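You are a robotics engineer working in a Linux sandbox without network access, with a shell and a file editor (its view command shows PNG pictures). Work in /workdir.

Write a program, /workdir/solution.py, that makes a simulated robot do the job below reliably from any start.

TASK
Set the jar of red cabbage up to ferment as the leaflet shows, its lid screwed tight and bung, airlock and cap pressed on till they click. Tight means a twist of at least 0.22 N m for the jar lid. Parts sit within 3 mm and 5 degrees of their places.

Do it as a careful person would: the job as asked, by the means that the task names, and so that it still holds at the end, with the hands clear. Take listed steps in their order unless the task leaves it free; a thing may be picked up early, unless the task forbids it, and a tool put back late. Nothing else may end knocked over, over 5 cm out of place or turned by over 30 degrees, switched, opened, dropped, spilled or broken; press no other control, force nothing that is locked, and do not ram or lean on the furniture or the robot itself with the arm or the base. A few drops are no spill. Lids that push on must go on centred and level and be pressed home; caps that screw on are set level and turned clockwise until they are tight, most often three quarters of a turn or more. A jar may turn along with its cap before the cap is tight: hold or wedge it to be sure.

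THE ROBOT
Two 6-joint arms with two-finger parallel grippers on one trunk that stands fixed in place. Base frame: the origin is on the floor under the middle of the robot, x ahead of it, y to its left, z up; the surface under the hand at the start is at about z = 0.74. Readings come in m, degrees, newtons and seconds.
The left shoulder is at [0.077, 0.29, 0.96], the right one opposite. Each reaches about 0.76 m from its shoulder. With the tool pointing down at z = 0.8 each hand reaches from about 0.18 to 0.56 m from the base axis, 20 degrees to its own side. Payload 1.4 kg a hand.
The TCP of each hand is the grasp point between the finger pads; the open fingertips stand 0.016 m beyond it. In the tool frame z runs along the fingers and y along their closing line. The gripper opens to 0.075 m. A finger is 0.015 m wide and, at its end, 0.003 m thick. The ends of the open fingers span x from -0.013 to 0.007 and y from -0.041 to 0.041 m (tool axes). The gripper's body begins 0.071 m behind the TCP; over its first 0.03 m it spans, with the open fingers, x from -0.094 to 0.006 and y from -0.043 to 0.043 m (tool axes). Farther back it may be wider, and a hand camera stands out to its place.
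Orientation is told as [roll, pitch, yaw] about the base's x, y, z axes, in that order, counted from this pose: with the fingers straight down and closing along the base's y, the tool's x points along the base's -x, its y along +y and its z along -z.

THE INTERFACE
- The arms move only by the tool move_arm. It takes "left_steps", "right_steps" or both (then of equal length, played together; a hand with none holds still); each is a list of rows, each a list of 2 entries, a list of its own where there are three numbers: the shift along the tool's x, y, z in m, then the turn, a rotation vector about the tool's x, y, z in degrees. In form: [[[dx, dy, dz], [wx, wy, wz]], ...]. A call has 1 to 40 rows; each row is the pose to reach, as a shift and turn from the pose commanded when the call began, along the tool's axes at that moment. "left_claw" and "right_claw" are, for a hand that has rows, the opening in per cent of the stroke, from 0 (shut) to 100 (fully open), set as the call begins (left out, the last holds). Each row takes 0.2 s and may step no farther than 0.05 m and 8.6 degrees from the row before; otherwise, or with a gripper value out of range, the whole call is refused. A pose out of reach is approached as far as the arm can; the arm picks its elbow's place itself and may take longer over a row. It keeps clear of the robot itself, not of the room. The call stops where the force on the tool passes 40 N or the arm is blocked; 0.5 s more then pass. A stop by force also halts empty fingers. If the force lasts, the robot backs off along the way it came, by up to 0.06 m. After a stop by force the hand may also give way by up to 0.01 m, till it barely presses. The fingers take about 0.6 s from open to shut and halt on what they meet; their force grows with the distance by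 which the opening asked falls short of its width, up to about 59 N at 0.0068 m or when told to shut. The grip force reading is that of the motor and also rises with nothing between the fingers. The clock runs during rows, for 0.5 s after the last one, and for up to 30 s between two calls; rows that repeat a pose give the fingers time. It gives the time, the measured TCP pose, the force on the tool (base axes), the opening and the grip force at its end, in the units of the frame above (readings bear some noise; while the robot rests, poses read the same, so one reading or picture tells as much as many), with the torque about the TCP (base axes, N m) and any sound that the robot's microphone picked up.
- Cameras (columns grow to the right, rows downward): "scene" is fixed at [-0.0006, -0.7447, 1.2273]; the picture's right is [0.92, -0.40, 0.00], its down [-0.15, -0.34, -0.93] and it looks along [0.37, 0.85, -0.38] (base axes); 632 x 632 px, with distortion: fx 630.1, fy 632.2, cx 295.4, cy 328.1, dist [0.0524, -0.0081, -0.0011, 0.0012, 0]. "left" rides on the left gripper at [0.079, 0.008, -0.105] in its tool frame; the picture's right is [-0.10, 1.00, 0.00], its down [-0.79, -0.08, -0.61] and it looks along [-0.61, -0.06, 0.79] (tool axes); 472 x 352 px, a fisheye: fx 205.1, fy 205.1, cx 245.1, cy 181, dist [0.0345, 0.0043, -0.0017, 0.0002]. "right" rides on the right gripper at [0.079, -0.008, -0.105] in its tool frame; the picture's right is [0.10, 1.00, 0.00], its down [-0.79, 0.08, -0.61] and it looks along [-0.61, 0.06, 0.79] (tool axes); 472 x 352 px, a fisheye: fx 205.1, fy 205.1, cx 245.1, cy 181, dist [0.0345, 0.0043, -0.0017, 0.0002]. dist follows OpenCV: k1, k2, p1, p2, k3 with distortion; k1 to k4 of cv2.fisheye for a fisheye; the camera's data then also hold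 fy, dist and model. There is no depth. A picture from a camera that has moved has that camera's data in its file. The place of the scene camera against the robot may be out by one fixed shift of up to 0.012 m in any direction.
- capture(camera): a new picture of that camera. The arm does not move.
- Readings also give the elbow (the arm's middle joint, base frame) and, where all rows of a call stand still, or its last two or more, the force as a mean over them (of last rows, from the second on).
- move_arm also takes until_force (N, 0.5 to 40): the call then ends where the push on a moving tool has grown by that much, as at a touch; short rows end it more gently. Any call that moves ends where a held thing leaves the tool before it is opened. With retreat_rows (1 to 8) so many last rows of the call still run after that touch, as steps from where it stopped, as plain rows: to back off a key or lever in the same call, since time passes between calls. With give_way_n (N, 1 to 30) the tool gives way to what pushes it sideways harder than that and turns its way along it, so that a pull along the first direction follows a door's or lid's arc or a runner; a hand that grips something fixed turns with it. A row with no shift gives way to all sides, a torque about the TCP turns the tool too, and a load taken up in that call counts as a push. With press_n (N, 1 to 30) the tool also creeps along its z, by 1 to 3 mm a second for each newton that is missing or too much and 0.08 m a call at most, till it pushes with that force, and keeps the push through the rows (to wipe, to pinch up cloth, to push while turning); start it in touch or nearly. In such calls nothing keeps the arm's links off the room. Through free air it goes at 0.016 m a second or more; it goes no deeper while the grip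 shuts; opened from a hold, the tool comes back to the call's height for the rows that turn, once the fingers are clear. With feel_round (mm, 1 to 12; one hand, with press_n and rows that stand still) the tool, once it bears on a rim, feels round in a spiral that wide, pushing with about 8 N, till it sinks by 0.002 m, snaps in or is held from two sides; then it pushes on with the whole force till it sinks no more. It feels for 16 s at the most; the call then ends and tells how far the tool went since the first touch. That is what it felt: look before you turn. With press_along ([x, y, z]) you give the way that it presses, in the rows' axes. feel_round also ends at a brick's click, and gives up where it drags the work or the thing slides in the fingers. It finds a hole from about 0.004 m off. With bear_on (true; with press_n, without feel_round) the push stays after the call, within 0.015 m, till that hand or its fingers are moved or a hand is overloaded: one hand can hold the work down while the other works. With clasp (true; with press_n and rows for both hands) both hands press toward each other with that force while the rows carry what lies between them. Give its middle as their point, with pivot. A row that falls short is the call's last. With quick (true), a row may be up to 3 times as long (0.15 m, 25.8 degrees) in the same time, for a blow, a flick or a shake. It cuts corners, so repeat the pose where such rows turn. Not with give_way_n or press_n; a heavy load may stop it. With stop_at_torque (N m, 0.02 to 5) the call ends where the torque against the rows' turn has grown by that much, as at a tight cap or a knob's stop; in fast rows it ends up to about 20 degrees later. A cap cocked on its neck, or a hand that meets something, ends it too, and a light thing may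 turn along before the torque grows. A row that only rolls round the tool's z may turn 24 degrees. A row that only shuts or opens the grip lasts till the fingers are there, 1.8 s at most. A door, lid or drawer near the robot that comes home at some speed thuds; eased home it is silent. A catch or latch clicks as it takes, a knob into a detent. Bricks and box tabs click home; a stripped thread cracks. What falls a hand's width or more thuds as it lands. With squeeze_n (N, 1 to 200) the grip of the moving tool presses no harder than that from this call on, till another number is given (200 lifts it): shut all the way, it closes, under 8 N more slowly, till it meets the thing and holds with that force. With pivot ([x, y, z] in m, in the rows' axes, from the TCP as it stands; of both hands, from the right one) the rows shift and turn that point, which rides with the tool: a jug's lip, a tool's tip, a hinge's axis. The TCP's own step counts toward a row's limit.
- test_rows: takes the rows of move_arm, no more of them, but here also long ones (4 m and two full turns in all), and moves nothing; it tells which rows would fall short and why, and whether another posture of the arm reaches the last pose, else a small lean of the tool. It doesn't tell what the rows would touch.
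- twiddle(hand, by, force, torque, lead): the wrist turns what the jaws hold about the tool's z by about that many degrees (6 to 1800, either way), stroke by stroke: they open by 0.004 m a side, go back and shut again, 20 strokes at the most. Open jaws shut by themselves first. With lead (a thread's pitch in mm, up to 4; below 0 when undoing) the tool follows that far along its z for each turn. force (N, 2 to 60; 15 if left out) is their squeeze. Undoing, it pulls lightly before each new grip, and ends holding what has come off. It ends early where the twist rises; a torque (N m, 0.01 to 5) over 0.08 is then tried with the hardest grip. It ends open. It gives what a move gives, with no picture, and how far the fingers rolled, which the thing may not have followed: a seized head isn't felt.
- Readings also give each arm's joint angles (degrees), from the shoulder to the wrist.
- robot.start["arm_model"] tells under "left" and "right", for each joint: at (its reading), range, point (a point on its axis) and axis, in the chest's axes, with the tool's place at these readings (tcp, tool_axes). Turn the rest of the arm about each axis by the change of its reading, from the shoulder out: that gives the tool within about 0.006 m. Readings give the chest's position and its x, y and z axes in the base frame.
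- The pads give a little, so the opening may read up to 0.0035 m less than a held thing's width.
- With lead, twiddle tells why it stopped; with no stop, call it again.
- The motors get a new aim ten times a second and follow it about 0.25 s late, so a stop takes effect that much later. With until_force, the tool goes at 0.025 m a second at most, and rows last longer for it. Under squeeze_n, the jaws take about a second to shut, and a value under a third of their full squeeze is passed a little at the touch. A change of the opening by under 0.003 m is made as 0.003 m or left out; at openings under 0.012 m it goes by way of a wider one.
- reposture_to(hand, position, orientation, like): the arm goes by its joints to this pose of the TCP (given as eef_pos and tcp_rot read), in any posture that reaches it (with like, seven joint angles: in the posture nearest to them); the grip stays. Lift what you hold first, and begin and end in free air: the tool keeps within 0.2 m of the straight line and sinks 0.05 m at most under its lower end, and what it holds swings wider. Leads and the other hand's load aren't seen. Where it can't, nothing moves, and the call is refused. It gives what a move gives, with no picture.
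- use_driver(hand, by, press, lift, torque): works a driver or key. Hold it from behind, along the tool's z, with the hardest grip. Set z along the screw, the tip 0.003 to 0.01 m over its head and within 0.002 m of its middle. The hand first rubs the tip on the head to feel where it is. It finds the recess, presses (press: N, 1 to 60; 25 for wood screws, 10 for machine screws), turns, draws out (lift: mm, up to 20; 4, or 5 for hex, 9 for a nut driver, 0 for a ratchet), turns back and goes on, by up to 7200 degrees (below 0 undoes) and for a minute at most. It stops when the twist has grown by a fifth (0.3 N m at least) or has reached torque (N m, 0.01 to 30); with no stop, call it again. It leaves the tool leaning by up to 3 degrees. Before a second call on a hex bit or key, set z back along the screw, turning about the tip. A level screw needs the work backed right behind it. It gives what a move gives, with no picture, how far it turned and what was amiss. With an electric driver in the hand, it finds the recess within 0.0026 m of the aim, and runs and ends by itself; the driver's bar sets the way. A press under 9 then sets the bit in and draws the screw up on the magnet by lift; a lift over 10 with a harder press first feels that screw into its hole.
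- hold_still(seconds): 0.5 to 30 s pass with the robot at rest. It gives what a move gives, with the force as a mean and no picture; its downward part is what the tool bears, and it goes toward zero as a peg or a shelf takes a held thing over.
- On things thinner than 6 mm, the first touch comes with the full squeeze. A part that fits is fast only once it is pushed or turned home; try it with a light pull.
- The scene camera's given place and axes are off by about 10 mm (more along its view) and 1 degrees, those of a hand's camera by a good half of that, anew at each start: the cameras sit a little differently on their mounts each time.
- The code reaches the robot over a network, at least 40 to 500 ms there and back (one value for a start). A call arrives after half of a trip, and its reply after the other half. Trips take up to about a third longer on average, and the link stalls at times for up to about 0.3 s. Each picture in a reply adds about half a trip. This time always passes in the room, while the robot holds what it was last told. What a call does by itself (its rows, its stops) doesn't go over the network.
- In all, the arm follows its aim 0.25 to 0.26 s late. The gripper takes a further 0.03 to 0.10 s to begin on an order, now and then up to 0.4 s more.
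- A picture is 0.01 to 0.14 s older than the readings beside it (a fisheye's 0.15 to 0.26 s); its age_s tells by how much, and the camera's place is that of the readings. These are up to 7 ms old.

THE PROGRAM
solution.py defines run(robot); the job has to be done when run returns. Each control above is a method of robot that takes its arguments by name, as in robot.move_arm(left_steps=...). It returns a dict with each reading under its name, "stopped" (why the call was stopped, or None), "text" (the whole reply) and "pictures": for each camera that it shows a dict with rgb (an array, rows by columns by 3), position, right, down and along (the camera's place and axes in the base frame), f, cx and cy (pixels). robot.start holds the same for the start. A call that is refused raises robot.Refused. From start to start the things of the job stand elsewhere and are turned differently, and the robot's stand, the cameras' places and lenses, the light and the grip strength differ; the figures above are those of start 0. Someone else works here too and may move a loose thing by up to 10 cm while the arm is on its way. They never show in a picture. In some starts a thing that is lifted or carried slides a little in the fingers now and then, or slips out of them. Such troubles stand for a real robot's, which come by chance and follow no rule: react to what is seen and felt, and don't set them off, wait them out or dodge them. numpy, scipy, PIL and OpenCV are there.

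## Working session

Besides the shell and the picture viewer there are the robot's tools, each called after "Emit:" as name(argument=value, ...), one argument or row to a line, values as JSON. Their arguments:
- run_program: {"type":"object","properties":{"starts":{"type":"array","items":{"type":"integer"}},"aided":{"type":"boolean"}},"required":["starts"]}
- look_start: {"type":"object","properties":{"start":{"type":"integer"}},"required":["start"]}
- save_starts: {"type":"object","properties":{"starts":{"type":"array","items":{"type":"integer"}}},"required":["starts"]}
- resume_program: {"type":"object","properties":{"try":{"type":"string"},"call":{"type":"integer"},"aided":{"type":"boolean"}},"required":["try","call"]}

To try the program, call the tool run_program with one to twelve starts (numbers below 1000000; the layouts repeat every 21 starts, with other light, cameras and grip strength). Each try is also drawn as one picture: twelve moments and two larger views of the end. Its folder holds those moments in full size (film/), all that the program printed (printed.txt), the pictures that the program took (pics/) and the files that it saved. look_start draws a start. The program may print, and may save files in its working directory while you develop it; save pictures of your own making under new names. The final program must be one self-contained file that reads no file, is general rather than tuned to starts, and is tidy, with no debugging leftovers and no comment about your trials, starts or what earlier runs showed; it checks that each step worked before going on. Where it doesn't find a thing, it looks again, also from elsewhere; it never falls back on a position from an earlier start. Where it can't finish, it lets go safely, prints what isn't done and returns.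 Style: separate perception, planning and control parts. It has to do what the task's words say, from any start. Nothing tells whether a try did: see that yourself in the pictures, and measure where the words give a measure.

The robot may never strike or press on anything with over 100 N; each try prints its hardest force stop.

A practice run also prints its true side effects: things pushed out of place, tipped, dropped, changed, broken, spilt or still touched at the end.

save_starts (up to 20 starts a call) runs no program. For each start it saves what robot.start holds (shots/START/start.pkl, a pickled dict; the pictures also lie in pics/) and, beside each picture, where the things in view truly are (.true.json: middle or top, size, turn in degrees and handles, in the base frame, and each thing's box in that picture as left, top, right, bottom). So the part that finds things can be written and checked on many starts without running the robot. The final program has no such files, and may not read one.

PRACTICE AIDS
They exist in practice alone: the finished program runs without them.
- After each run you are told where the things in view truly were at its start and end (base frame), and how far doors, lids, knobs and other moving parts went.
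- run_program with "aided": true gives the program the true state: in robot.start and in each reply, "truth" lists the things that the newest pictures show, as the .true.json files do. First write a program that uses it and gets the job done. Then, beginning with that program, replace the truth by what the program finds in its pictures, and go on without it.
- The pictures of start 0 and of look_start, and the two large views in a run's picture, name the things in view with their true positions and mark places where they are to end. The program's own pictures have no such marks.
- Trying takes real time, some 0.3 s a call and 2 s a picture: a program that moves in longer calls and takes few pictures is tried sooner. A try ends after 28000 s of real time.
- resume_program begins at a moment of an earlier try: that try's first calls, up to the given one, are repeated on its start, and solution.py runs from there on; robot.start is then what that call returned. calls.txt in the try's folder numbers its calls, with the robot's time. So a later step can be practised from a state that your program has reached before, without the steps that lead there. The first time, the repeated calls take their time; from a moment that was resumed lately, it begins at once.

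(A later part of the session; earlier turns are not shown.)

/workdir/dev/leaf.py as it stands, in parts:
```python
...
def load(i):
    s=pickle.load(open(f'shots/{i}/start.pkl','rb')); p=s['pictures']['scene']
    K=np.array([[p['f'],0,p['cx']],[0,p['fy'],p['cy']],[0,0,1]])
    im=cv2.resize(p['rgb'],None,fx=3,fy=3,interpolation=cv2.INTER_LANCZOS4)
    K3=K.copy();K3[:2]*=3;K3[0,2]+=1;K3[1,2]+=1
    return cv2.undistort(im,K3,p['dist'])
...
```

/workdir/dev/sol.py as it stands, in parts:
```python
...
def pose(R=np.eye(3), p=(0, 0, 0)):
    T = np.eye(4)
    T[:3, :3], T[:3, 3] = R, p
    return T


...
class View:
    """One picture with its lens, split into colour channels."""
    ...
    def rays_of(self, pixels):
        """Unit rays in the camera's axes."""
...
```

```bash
    world.observe(moments)
    world.leaflet = find_leaflet(views)
    world.free_table = table_map(views)
    return [name for name in names if name not in world.things]


def overlap(views, kind, T):
    """How well a thing at T covers the pixels of its colour around it: 0 to 1."""
    common = union = 0
    for view in views:
        shape = silhouette(view, kind, T)
        near = np.zeros(shape.shape, np.uint8)
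        ball = middle_of(kind, T) + 1.2 * max(radius_of(kind), height_of(kind) / 2) * SPHERE
        cv2.fillConvexPoly(near, cv2.convexHull(np.clip(view.project(ball), -999, 1999).astype(np.int32)), 1)
        own = view.mask(kind) & (near > 0)
        if own.sum() > 0.2 * shape.sum():
            weight = 1 / view.focal[0]
            common += weight * (own & shape).sum()
            union += weight * (own | shape & ~view.robot).sum()
    return common / max(union, 1e-9)


SPHERE = unit(np.array([[x, y, z] for x in (-1, 0, 1) for y in (-1, 0, 1) for z in (-1, 0, 1)], float))


def best_lying_pose(views, kind, place):
    """The lying pose whose outline best covers the patch around a place, and how well it does."""
    shape = SHAPES[kind]
    areas = [radius * (top - bottom) for radius, bottom, top in shape]
    off_middle = np.average([(bottom + top) / 2 for _, bottom, top in shape], weights=areas) - height_of(kind) / 2
    poses = [lying(kind, place - off_middle * np.array([np.cos(a), np.sin(a)]), a)
             for a in np.arange(0, 360, 12) * DEG]
    scores = [overlap(views, kind, T) for T in poses]
    return poses[int(np.argmax(scores))], max(scores)


def map_layer(view, image, z):
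    return view.sample(image, view.project(np.dstack([MAP_X, MAP_Y, np.full(MAP_X.shape, z)])))


def table_map(views):
    """For each cell of the map, whether it is table top."""
    table = sum(map_layer(view, view.table, TABLE_Z) for view in views)
    other = sum(map_layer(view, ~view.table & ~view.robot, TABLE_Z) for view in views)
    return table > 0.5 * other + 0.5


def find_leaflet(views):
    """Pose of the middle of the leaflet's lower edge, with x pointing to its back; None if it isn't seen."""
    papers = [cv2.morphologyEx(view.mask("paper").astype(np.uint8), cv2.MORPH_OPEN, np.ones((3, 3))) > 0
              for view in views]
    layers = {}
    for height in (-0.02, 0.015, 0.07, 0.13, 0.19, 0.245):
        votes = [map_layer(view, paper, TABLE_Z + height) - map_layer(view, view.table, TABLE_Z + height)
                 for view, paper in zip(views, papers)]
        layers[height] = (np.mean(votes, 0) * np.sign(height)).astype(np.float32)
    best = (0.0, None)
    along = np.linspace(-0.5, 0.5, 40) * (LEAFLET_WIDTH - 0.02)
    for yaw in np.arange(-90, 91, 3) * DEG:
        score = 0
        for height, layer in layers.items():
            face = np.c_[np.full(40, height * LEAFLET_LEAN), along] @ rot_z(yaw)[:2, :2].T
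            kernel = np.zeros((61, 61), np.float32)
            np.add.at(kernel, tuple(np.round(face / MAP_STEP).astype(int).T + 30), 1 / 40)
            score = score + cv2.filter2D(layer, -1, kernel, borderType=cv2.BORDER_CONSTANT)
        cell = np.unravel_index(np.argmax(score), score.shape)
        if score[cell] > best[0]:
            best = (score[cell], pose(rot_z(yaw), (MAP_X[cell], MAP_Y[cell], TABLE_Z)))
    return best[1]


E
cd /workdir; cat > dev/build.py <<'E'
import glob,sys
def source(): return ''.join(open(f).read() for f in sorted(glob.glob('/workdir/src/*.py'))).rstrip()+'\n'
if __name__=='__main__':
    s=source()
    open('/workdir/dev/sol.py','w').write(s)
    if len(sys.argv)>1 and sys.argv[1]=='final': open('/workdir/solution.py','w').write(s)
    elif len(sys.argv)>1: open('/workdir/solution.py','w').write(s+'\n\n'+open('/workdir/dev/harness.py').read()+''.join(open(f).read() for f in sys.argv[2:]))
E
cat > dev/t_survey.py <<'E'
import sys,pickle,time
sys.path.insert(0,'/workdir/dev')
from sol import *
from lay import truth
import kin
np.set_printoptions(precision=1,suppress=True,linewidth=190)
NM={'pickle weight':'weight','jar lid':'lid','rubber bung':'bung','airlock float':'float','airlock cap':'cap','pickling jar':'jar','pressing grid':'grid','airlock':'airlock','airlock stand':'stand','leaflet':'leaflet'}
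def report(w,tr):
    A=[];B=[];N=[]
    for n,t in w.things.items():
        m=middle_of(t.kind,t.pose);c=[x for x in tr if NM[x['name']]==t.kind]
        if not c: continue
        c=min(c,key=lambda x:np.linalg.norm(np.array(x['centre'])[:2]-m[:2]));A.append(m[:2]);B.append(c['centre'][:2]);N.append(n)
        if n=='airlock': ay=(np.degrees(np.arctan2(t.pose[1,2],t.pose[0,2])),c['yaw'])
    A=np.array(A);B=np.array(B);k=np.array([n not in('stand','airlock') for n in N]);a=A[k].mean(0);b=B[k].mean(0);H=(A[k]-a).T@(B[k]-b);th=np.arctan2(H[0,1]-H[1,0],H[0,0]+H[1,1])
    E=((A-a)@rot_z(th)[:2,:2].T+b-B)*1000
    print(' gauge',(a-b)*1000,'%.2f'%np.degrees(th),' '.join(f'{n}{e}' for n,e in zip(N,E)),'ayaw %.0f'%((ay[0]-ay[1])%360))
if __name__=='__main__':
  for st in (0,9,15):
    s,log=pickle.load(open(f'runs/005_start{st}/log.pkl','rb'));t0=time.time()
    w=World();ms=[]
    for l in log[::2]:
        v=View(l['pic']);v.balance(v.table_colour());ms.append(Moment({sd:solve_joints(sd,kin.read_pose(l['r'],sd)) for sd in SIDES},{l['side']:v}))
    for sd in SIDES:
        w.mounts[sd]=calibrate_mount([m.views[sd] for m in ms if sd in m.views][:4],0.075,inverse(kin.read_pose(s,sd))@View(s['pictures'][sd]).given_pose)
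    print(st,build_map(w,ms),'%.1fs'%(time.time()-t0),w.leaflet[:2,3]*100,np.degrees(np.arctan2(w.leaflet[1,0],w.leaflet[0,0])));report(w,truth(st))
    for sd in SIDES: e=w.errors[sd];print('  ',e[:10]/DEG,e[10:17]/MM,e[17:]/DEG)
    res={}
    for m in ms:
        for (cam,n),L in m.seen.items():
            for k,e in L: res.setdefault(k,[]).append(edge_misfit(m.views[cam],e,inverse(m.views[cam].pose)@w.things[n].pose))
    print('  ',{k:'%d %.2f %.2f'%(len(v),np.median(np.concatenate(v)),np.median(np.abs(np.concatenate(v)))) for k,v in res.items()})
E
python3 dev/build.py && python3 dev/t_survey.py
```

```text
0 [] 4.1s [64.  1.] 9.0
 gauge [-8.7 -0.5] -0.13 jar[ 0.9 -0.3] stand[-2.8 -0.6] grid[-0.4  0.8] weight 1[0.5 1.2] weight 2[-0.3  1.2] lid[0.7 1.8] bung[-0.1 -3. ] airlock[ 0.6 -1.5] float[-1.5  0.1] cap[ 0.2 -1.9] ayaw 0
   [-0.2 -0.  -1.   1.  -0.1 -2.7  0.   0.1  0.5  0.6] [-7.6  1.6  0.1  0.6 -0.   0.  -0.2] [-0.1 -0.3  0. ]
   [ 0.1 -0.3 -0.7  3.6 -0.2  3.7  0.1  0.2  0.5  0.9] [10.5 -1.5  0.1 -0.5 -0.   0.5 -0.2] [ 0.   0.2 -0.1]
   {'cabbage': '16 -0.36 0.49', 'grid': '12 -0.14 0.29', 'weight': '19 0.13 0.24', 'lid': '11 -0.14 0.16', 'bung': '14 0.01 0.18', 'airlock': '14 0.56 0.58', 'float': '11 -0.12 0.22', 'jar': '15 -0.02 0.16', 'cap': '14 0.15 0.16'}
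9 [] 4.2s [69. 17.] 9.0
 gauge [2. 1.] -0.17 jar[ 1.5 -1.1] stand[-3.9 -0.1] grid[0.2 2.6] weight 1[-0.6  0.8] weight 2[0.4 1.2] lid[0.3 2.3] bung[-0.2 -2.3] airlock[-0.  -1.3] float[-0.5 -2.3] cap[-1.2 -1.2] ayaw 359
   [-0.1 -0.2  0.1 -1.5  0.6  1.1  0.  -0.   0.4  0.3] [-6.3  2.6  2.6  0.5 -0.2  0.1 -0. ] [ 0.1 -0.2 -0. ]
   [ 0.1 -0.3 -0.9 -4.   0.8  2.6  0.   0.1  0.2  0.8] [-16.9  -3.3   3.1   0.6  -0.1  -0.    0. ] [ 0.1 -0.1 -0. ]
   {'cabbage': '16 -0.44 0.53', 'grid': '10 0.02 0.31', 'weight': '26 0.15 0.22', 'lid': '8 -0.19 0.21', 'airlock': '16 0.40 0.50', 'float': '16 -0.17 0.25', 'cap': '14 0.14 0.17', 'jar': '15 0.02 0.22', 'bung': '13 -0.08 0.17'}
15 [] 3.9s [67. 17.] 3.0000000000000004
 gauge [-2.9  0.1] -0.17 jar[1.1 0.6] stand[-3.7 -1.8] grid[-0.8  1.8] weight 1[-0.6  0.3] weight 2[-0.3  1. ] lid[0.  0.7] bung[ 1.3 -1.7] airlock[-1.  -0.4] float[ 0.5 -1.3] cap[-1.2 -1.5] ayaw 360
   [-0.1 -0.1 -0.6 -3.4  0.2  1.5  0.   0.   0.3  0.5] [-18.5   3.9   2.9  -1.7  -0.3   0.1  -0.1] [ 0.1 -0.4 -0. ]
   [ 0.1 -0.5 -0.7  1.5 -0.2 -0.3  0.1  0.2  0.5  0.7] [ 6.9 -3.1  3.6 -1.1 -0.2  0.4 -0.1] [-0. -0. -0.]
   {'jar': '12 -0.09 0.22', 'cabbage': '13 -0.58 0.65', 'grid': '6 -0.08 0.37', 'weight': '13 0.28 0.33', 'lid': '7 -0.11 0.14', 'airlock': '14 0.46 0.54', 'float': '14 -0.15 0.22', 'cap': '11 0.11 0.14', 'bung': '13 -0.02 0.19'}
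```

```bash
cd /workdir; python3 - <<'E'
import sys,pickle
sys.path.insert(0,'/workdir/dev')
from sol import *
np.set_printoptions(precision=3,suppress=True,linewidth=190)
def V(i): return View(pickle.load(open(f'shots/{i}/start.pkl','rb'))['pictures']['scene'])
k=632/640
def tri(obs):
    A=np.zeros((3,3));b=np.zeros(3)
    for i,u in obs:
        v=V(i);d=v.pose[:3,:3]@v.rays_of(np.array(u)*k);M=np.eye(3)-np.outer(d,d);A+=M;b+=M@v.pose[:3,3]
    return np.linalg.solve(A,b)
print('front-left top',tri([(9,(354,517)),(8,(339,460)),(11,(357,399)),(12,(485-280,494))]))
print('front-left bottom',tri([(9,(356,547)),(8,(338,514)),(11,(357,455))]))
print('front-right top',tri([(13,(232,247)),(1,(456,184)),(3,(425,274)),(17,(397,211))]))
print('back-left top',tri([(9,(590,551)),(8,(594,522))]))
E
```

```text
front-left top [0.144 0.644 0.978]
front-left bottom [0.147 0.482 0.839]
front-right top [ 0.163 -0.45   0.869]
back-left top [-0.077  0.503  0.916]
```

```bash
cd /workdir && ls -la . src dev runs 2>/dev/null | head -100 && cat src/00_head.py src/10_geometry.py
```

```text
.:
total 36
drwxr-xr-x  8 agent agent 4096 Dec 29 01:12 .
drwxr-xr-x 22 root  root  4096 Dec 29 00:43 ..
drwxr-xr-x  3 agent agent 4096 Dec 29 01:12 dev
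drwxr-xr-x  2 agent agent 4096 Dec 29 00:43 pics
drwxr-xr-x  7 agent agent 4096 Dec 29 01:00 runs
drwxr-xr-x 42 agent agent 4096 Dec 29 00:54 shots
-rw-r--r--  1 agent agent   45 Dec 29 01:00 solution.py
drwxr-xr-x  2 agent agent 4096 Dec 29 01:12 src
drwxr-xr-x  3 agent agent 4096 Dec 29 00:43 start0

dev:
total 132
drwxr-xr-x 3 agent agent  4096 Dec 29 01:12 .
drwxr-xr-x 8 agent agent  4096 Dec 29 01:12 ..
drwxr-xr-x 2 agent agent  4096 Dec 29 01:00 __pycache__
-rw-r--r-- 1 agent agent   459 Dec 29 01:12 build.py
-rw-r--r-- 1 agent agent  1023 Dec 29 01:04 cal1.py
-rw-r--r-- 1 agent agent   869 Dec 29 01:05 cal2.py
-rw-r--r-- 1 agent agent  1526 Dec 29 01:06 cal3.py
-rw-r--r-- 1 agent agent  1968 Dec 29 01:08 cal4.py
-rw-r--r-- 1 agent agent  1828 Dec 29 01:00 cal_run.py
-rw-r--r-- 1 agent agent  2047 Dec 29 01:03 cam.py
-rw-r--r-- 1 agent agent 13581 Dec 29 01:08 fing.pkl
-rw-r--r-- 1 agent agent  4093 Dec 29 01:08 fing.py
-rw-r--r-- 1 agent agent  2139 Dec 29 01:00 kin.py
-rw-r--r-- 1 agent agent  1036 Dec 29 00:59 kin0.py
-rw-r--r-- 1 agent agent  1307 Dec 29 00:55 lay.py
-rw-r--r-- 1 agent agent   421 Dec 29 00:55 leaf.py
-rw-r--r-- 1 agent agent 38884 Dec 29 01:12 sol.py
-rw-r--r-- 1 agent agent  2183 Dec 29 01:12 t_survey.py
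-rw-r--r-- 1 agent agent  1360 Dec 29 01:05 v1.py
-rw-r--r-- 1 agent agent  5329 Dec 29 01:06 vis.py

runs:
total 28
drwxr-xr-x 7 agent agent 4096 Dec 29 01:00 .
drwxr-xr-x 8 agent agent 4096 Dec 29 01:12 ..
drwxr-xr-x 3 agent agent 4096 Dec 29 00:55 003_start1
drwxr-xr-x 4 agent agent 4096 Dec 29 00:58 004_start0
drwxr-xr-x 4 agent agent 4096 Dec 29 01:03 005_start0
drwxr-xr-x 4 agent agent 4096 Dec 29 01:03 005_start15
drwxr-xr-x 4 agent agent 4096 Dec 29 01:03 005_start9

src:
total 56
drwxr-xr-x 2 agent agent  4096 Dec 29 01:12 .
drwxr-xr-x 8 agent agent  4096 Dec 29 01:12 ..
-rw-r--r-- 1 agent agent   419 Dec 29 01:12 00_head.py
-rw-r--r-- 1 agent agent  6061 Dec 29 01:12 10_geometry.py
-rw-r--r-- 1 agent agent 15567 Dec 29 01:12 20_vision.py
-rw-r--r-- 1 agent agent 10837 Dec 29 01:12 25_world.py
-rw-r--r-- 1 agent agent  6002 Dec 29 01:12 28_survey.py
"""Set a jar of red cabbage up to ferment, as its leaflet shows.

Order: pressing grid, two weights, lid (screwed tight), bung, airlock, float, cap.

The file has five parts: geometry, perception, planning, control and the task.
Lengths are in metres and angles in radians unless a name says otherwise.
"""
from collections import namedtuple

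import cv2
import numpy as np
from scipy.spatial.transform import Rotation

# =============================================================================
# Geometry: poses, the arms and the things of the job
# =============================================================================

MM = 0.001
DEG = np.pi / 180
UP = np.array([0.0, 0.0, 1.0])
TABLE_Z = 0.74

SIDES = ("left", "right")
OUTWARD = {"left": 1, "right": -1}
ARM_BASE = {"left": np.array([0.06, 0.3, 0.96]), "right": np.array([0.06, -0.3, 0.96])}
JOINT_LOW = np.array([-148, -88, 2, -88, -88, -118]) * DEG
JOINT_HIGH = np.array([148, 118, 175, 88, 88, 118]) * DEG
UPPER_ARM = 0.264
FOREARM = np.array([0.245, 0.0, 0.06])
WRIST_DROP = 0.074
WRIST_TO_TCP = np.array([-0.044, 0.0, -0.1664])
FINGERS_DOWN = np.diag([-1.0, 1.0, -1.0])
STROKE = 0.075

# Each round thing as a stack of cylinders (radius, bottom, top) above its own origin.
SHAPES = {
    "jar": [(0.0565, 0.0, 0.010)],
    "cabbage": [(0.050, 0.010, 0.100)],
    "grid": [(0.040, 0.0, 0.003), (0.0055, 0.003, 0.046)],
    "weight": [(0.027, 0.0, 0.016)],
    "lid": [(0.052, 0.0, 0.013), (0.023, 0.013, 0.033)],
    "bung": [(0.009, 0.0, 0.012), (0.014, 0.012, 0.030)],
    "airlock": [(0.004, 0.0, 0.022), (0.017, 0.022, 0.080)],
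    "float": [(0.011, 0.0, 0.036)],
    "cap": [(0.021, 0.0, 0.016)],
    "stand": [(0.037, 0.0, 0.024)],
}


def rot_x(a):
    c, s = np.cos(a), np.sin(a)
    return np.array([[1, 0, 0], [0, c, -s], [0, s, c]])


def rot_y(a):
    c, s = np.cos(a), np.sin(a)
    return np.array([[c, 0, s], [0, 1, 0], [-s, 0, c]])


def rot_z(a):
    c, s = np.cos(a), np.sin(a)
    return np.array([[c, -s, 0], [s, c, 0], [0, 0, 1]])


def rot(vector):
    return cv2.Rodrigues(np.asarray(vector, float))[0]


def rot_vector(R):
    return Rotation.from_matrix(R).as_rotvec()


def skew(v):
    return np.array([[0, -v[2], v[1]], [v[2], 0, -v[0]], [-v[1], v[0], 0]])


def unit(v):
    return v / (np.linalg.norm(v, axis=-1, keepdims=True) + 1e-12)


def wrap(angle):
    return (angle + np.pi) % (2 * np.pi) - np.pi


def angle_between(a, b):
    return np.arccos(np.clip(unit(a) @ unit(b), -1, 1))


def swing(a, b):
    """The smallest rotation that takes direction a to direction b."""
    return rot(unit(np.cross(a, b)) * angle_between(a, b))


def pose(R=np.eye(3), p=(0, 0, 0)):
    T = np.eye(4)
    T[:3, :3], T[:3, 3] = R, p
    return T


def inverse(T):
    return pose(T[:3, :3].T, -T[:3, :3].T @ T[:3, 3])


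def carry(T, points):
    return np.asarray(points) @ T[:3, :3].T + T[:3, 3]


def nudged(T, twist):
    """T shifted by twist[:3] and turned about its own origin by twist[3:], in its parent's axes."""
    return pose(rot(twist[3:]) @ T[:3, :3], T[:3, 3] + twist[:3])


def shifted(T, shift):
    return pose(T[:3, :3], T[:3, 3] + shift)


def twist_between(A, B):
    return np.r_[B[:3, 3] - A[:3, 3], rot_vector(B[:3, :3] @ A[:3, :3].T)]


def turned_about(T, point, R):
    return pose(R @ T[:3, :3], point + R @ (T[:3, 3] - point))


def hand_rotation(yaw, tilt):
    """Fingers that close horizontally and point down, leaning by tilt towards the heading yaw."""
    return rot_z(yaw) @ rot_y(-tilt) @ FINGERS_DOWN


def arm_chain(side, q):
    """Tool pose, and a point on and the direction of each joint's axis."""
    R0 = rot_z(q[0])
    R1 = R0 @ rot_y(q[1])
    R2 = R1 @ rot_y(q[2] - np.pi / 2)
    R3 = R2 @ rot_y(q[3] - np.pi / 2)
    R4 = R3 @ rot_x(q[4])
    R5 = R4 @ rot_z(q[5])
    shoulder = ARM_BASE[side] + 0.02 * R0[:, 0]
    elbow = shoulder + UPPER_ARM * R1[:, 2]
    wrist = elbow + R2 @ FOREARM
    hand = wrist - WRIST_DROP * R3[:, 2]
    points = np.array([ARM_BASE[side], shoulder, elbow, wrist, hand, hand])
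    axes = np.array([UP, R0[:, 1], R0[:, 1], R0[:, 1], R3[:, 0], R4[:, 2]])
    return pose(R5 @ FINGERS_DOWN, hand + R5 @ WRIST_TO_TCP), points, axes


def forward(side, q):
    return arm_chain(side, q)[0]


def solve_joints(side, T):
    """Joint angles for a tool pose, whatever their limits; None if it is too far."""
    R = T[:3, :3] @ FINGERS_DOWN
    hand = T[:3, 3] - R @ WRIST_TO_TCP - ARM_BASE[side]
    heading = np.arctan2(hand[1], hand[0])
    M = rot_z(-heading) @ R
    pitch = np.arctan2(M[0, 2], M[2, 2])
    x = np.hypot(hand[0], hand[1]) - 0.02 + WRIST_DROP * np.sin(pitch)
    z = hand[2] + WRIST_DROP * np.cos(pitch)
    forearm = np.hypot(FOREARM[0], FOREARM[2])
    cosine = (x * x + z * z - UPPER_ARM ** 2 - forearm ** 2) / (2 * UPPER_ARM * forearm)
    if abs(cosine) > 1:
        return None
    bend = np.arccos(cosine)
    shoulder = np.arctan2(x, z) - np.arctan2(forearm * np.sin(bend), UPPER_ARM + forearm * cosine)
    elbow = bend + np.arctan2(FOREARM[2], FOREARM[0])
    return np.array([heading, shoulder, elbow, pitch + np.pi - shoulder - elbow,
                     np.arcsin(np.clip(-M[1, 2], -1, 1)), np.arctan2(M[1, 0], M[1, 1])])


def joint_room(q):
    """How far the joints are from their nearest limit; a straight elbow counts as a limit."""
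    if q is None:
        return -np.pi
    return min(np.min(q - JOINT_LOW), np.min(JOINT_HIGH - q), (q[2] - 20 * DEG) / 3)


def gravity_torques(side, q):
    """Rough torque of the arm's own weight about each joint (N m)."""
    tool, points, axes = arm_chain(side, q)
    centres = np.vstack([(points[1:4] + points[2:5]) / 2, points[4] + 0.055 * tool[:3, 2]])
    weights = np.outer([1.4, 1.0, 0.45, 1.1], -9.8 * UP)
    torques = np.zeros(6)
    for j in range(1, 5):
        moment = np.cross(centres[j - 1:] - points[j], weights[j - 1:]).sum(0)
        torques[j] = moment @ axes[j]
    return torques


def height_of(kind):
    return SHAPES[kind][-1][2]


def radius_of(kind):
    return max(radius for radius, _, _ in SHAPES[kind])


def middle_of(kind, T):
    return T[:3, 3] + T[:3, 2] * height_of(kind) / 2


def standing(xy, z=TABLE_Z):
    return pose(p=(xy[0], xy[1], z))


def lying(kind, xy, yaw):
    """A thing on its side on the table, its middle over xy and its top end towards yaw."""
    R = rot_z(yaw) @ rot_y(np.pi / 2)
    return pose(R, np.r_[xy[:2], TABLE_Z + radius_of(kind)] - R[:, 2] * height_of(kind) / 2)
```

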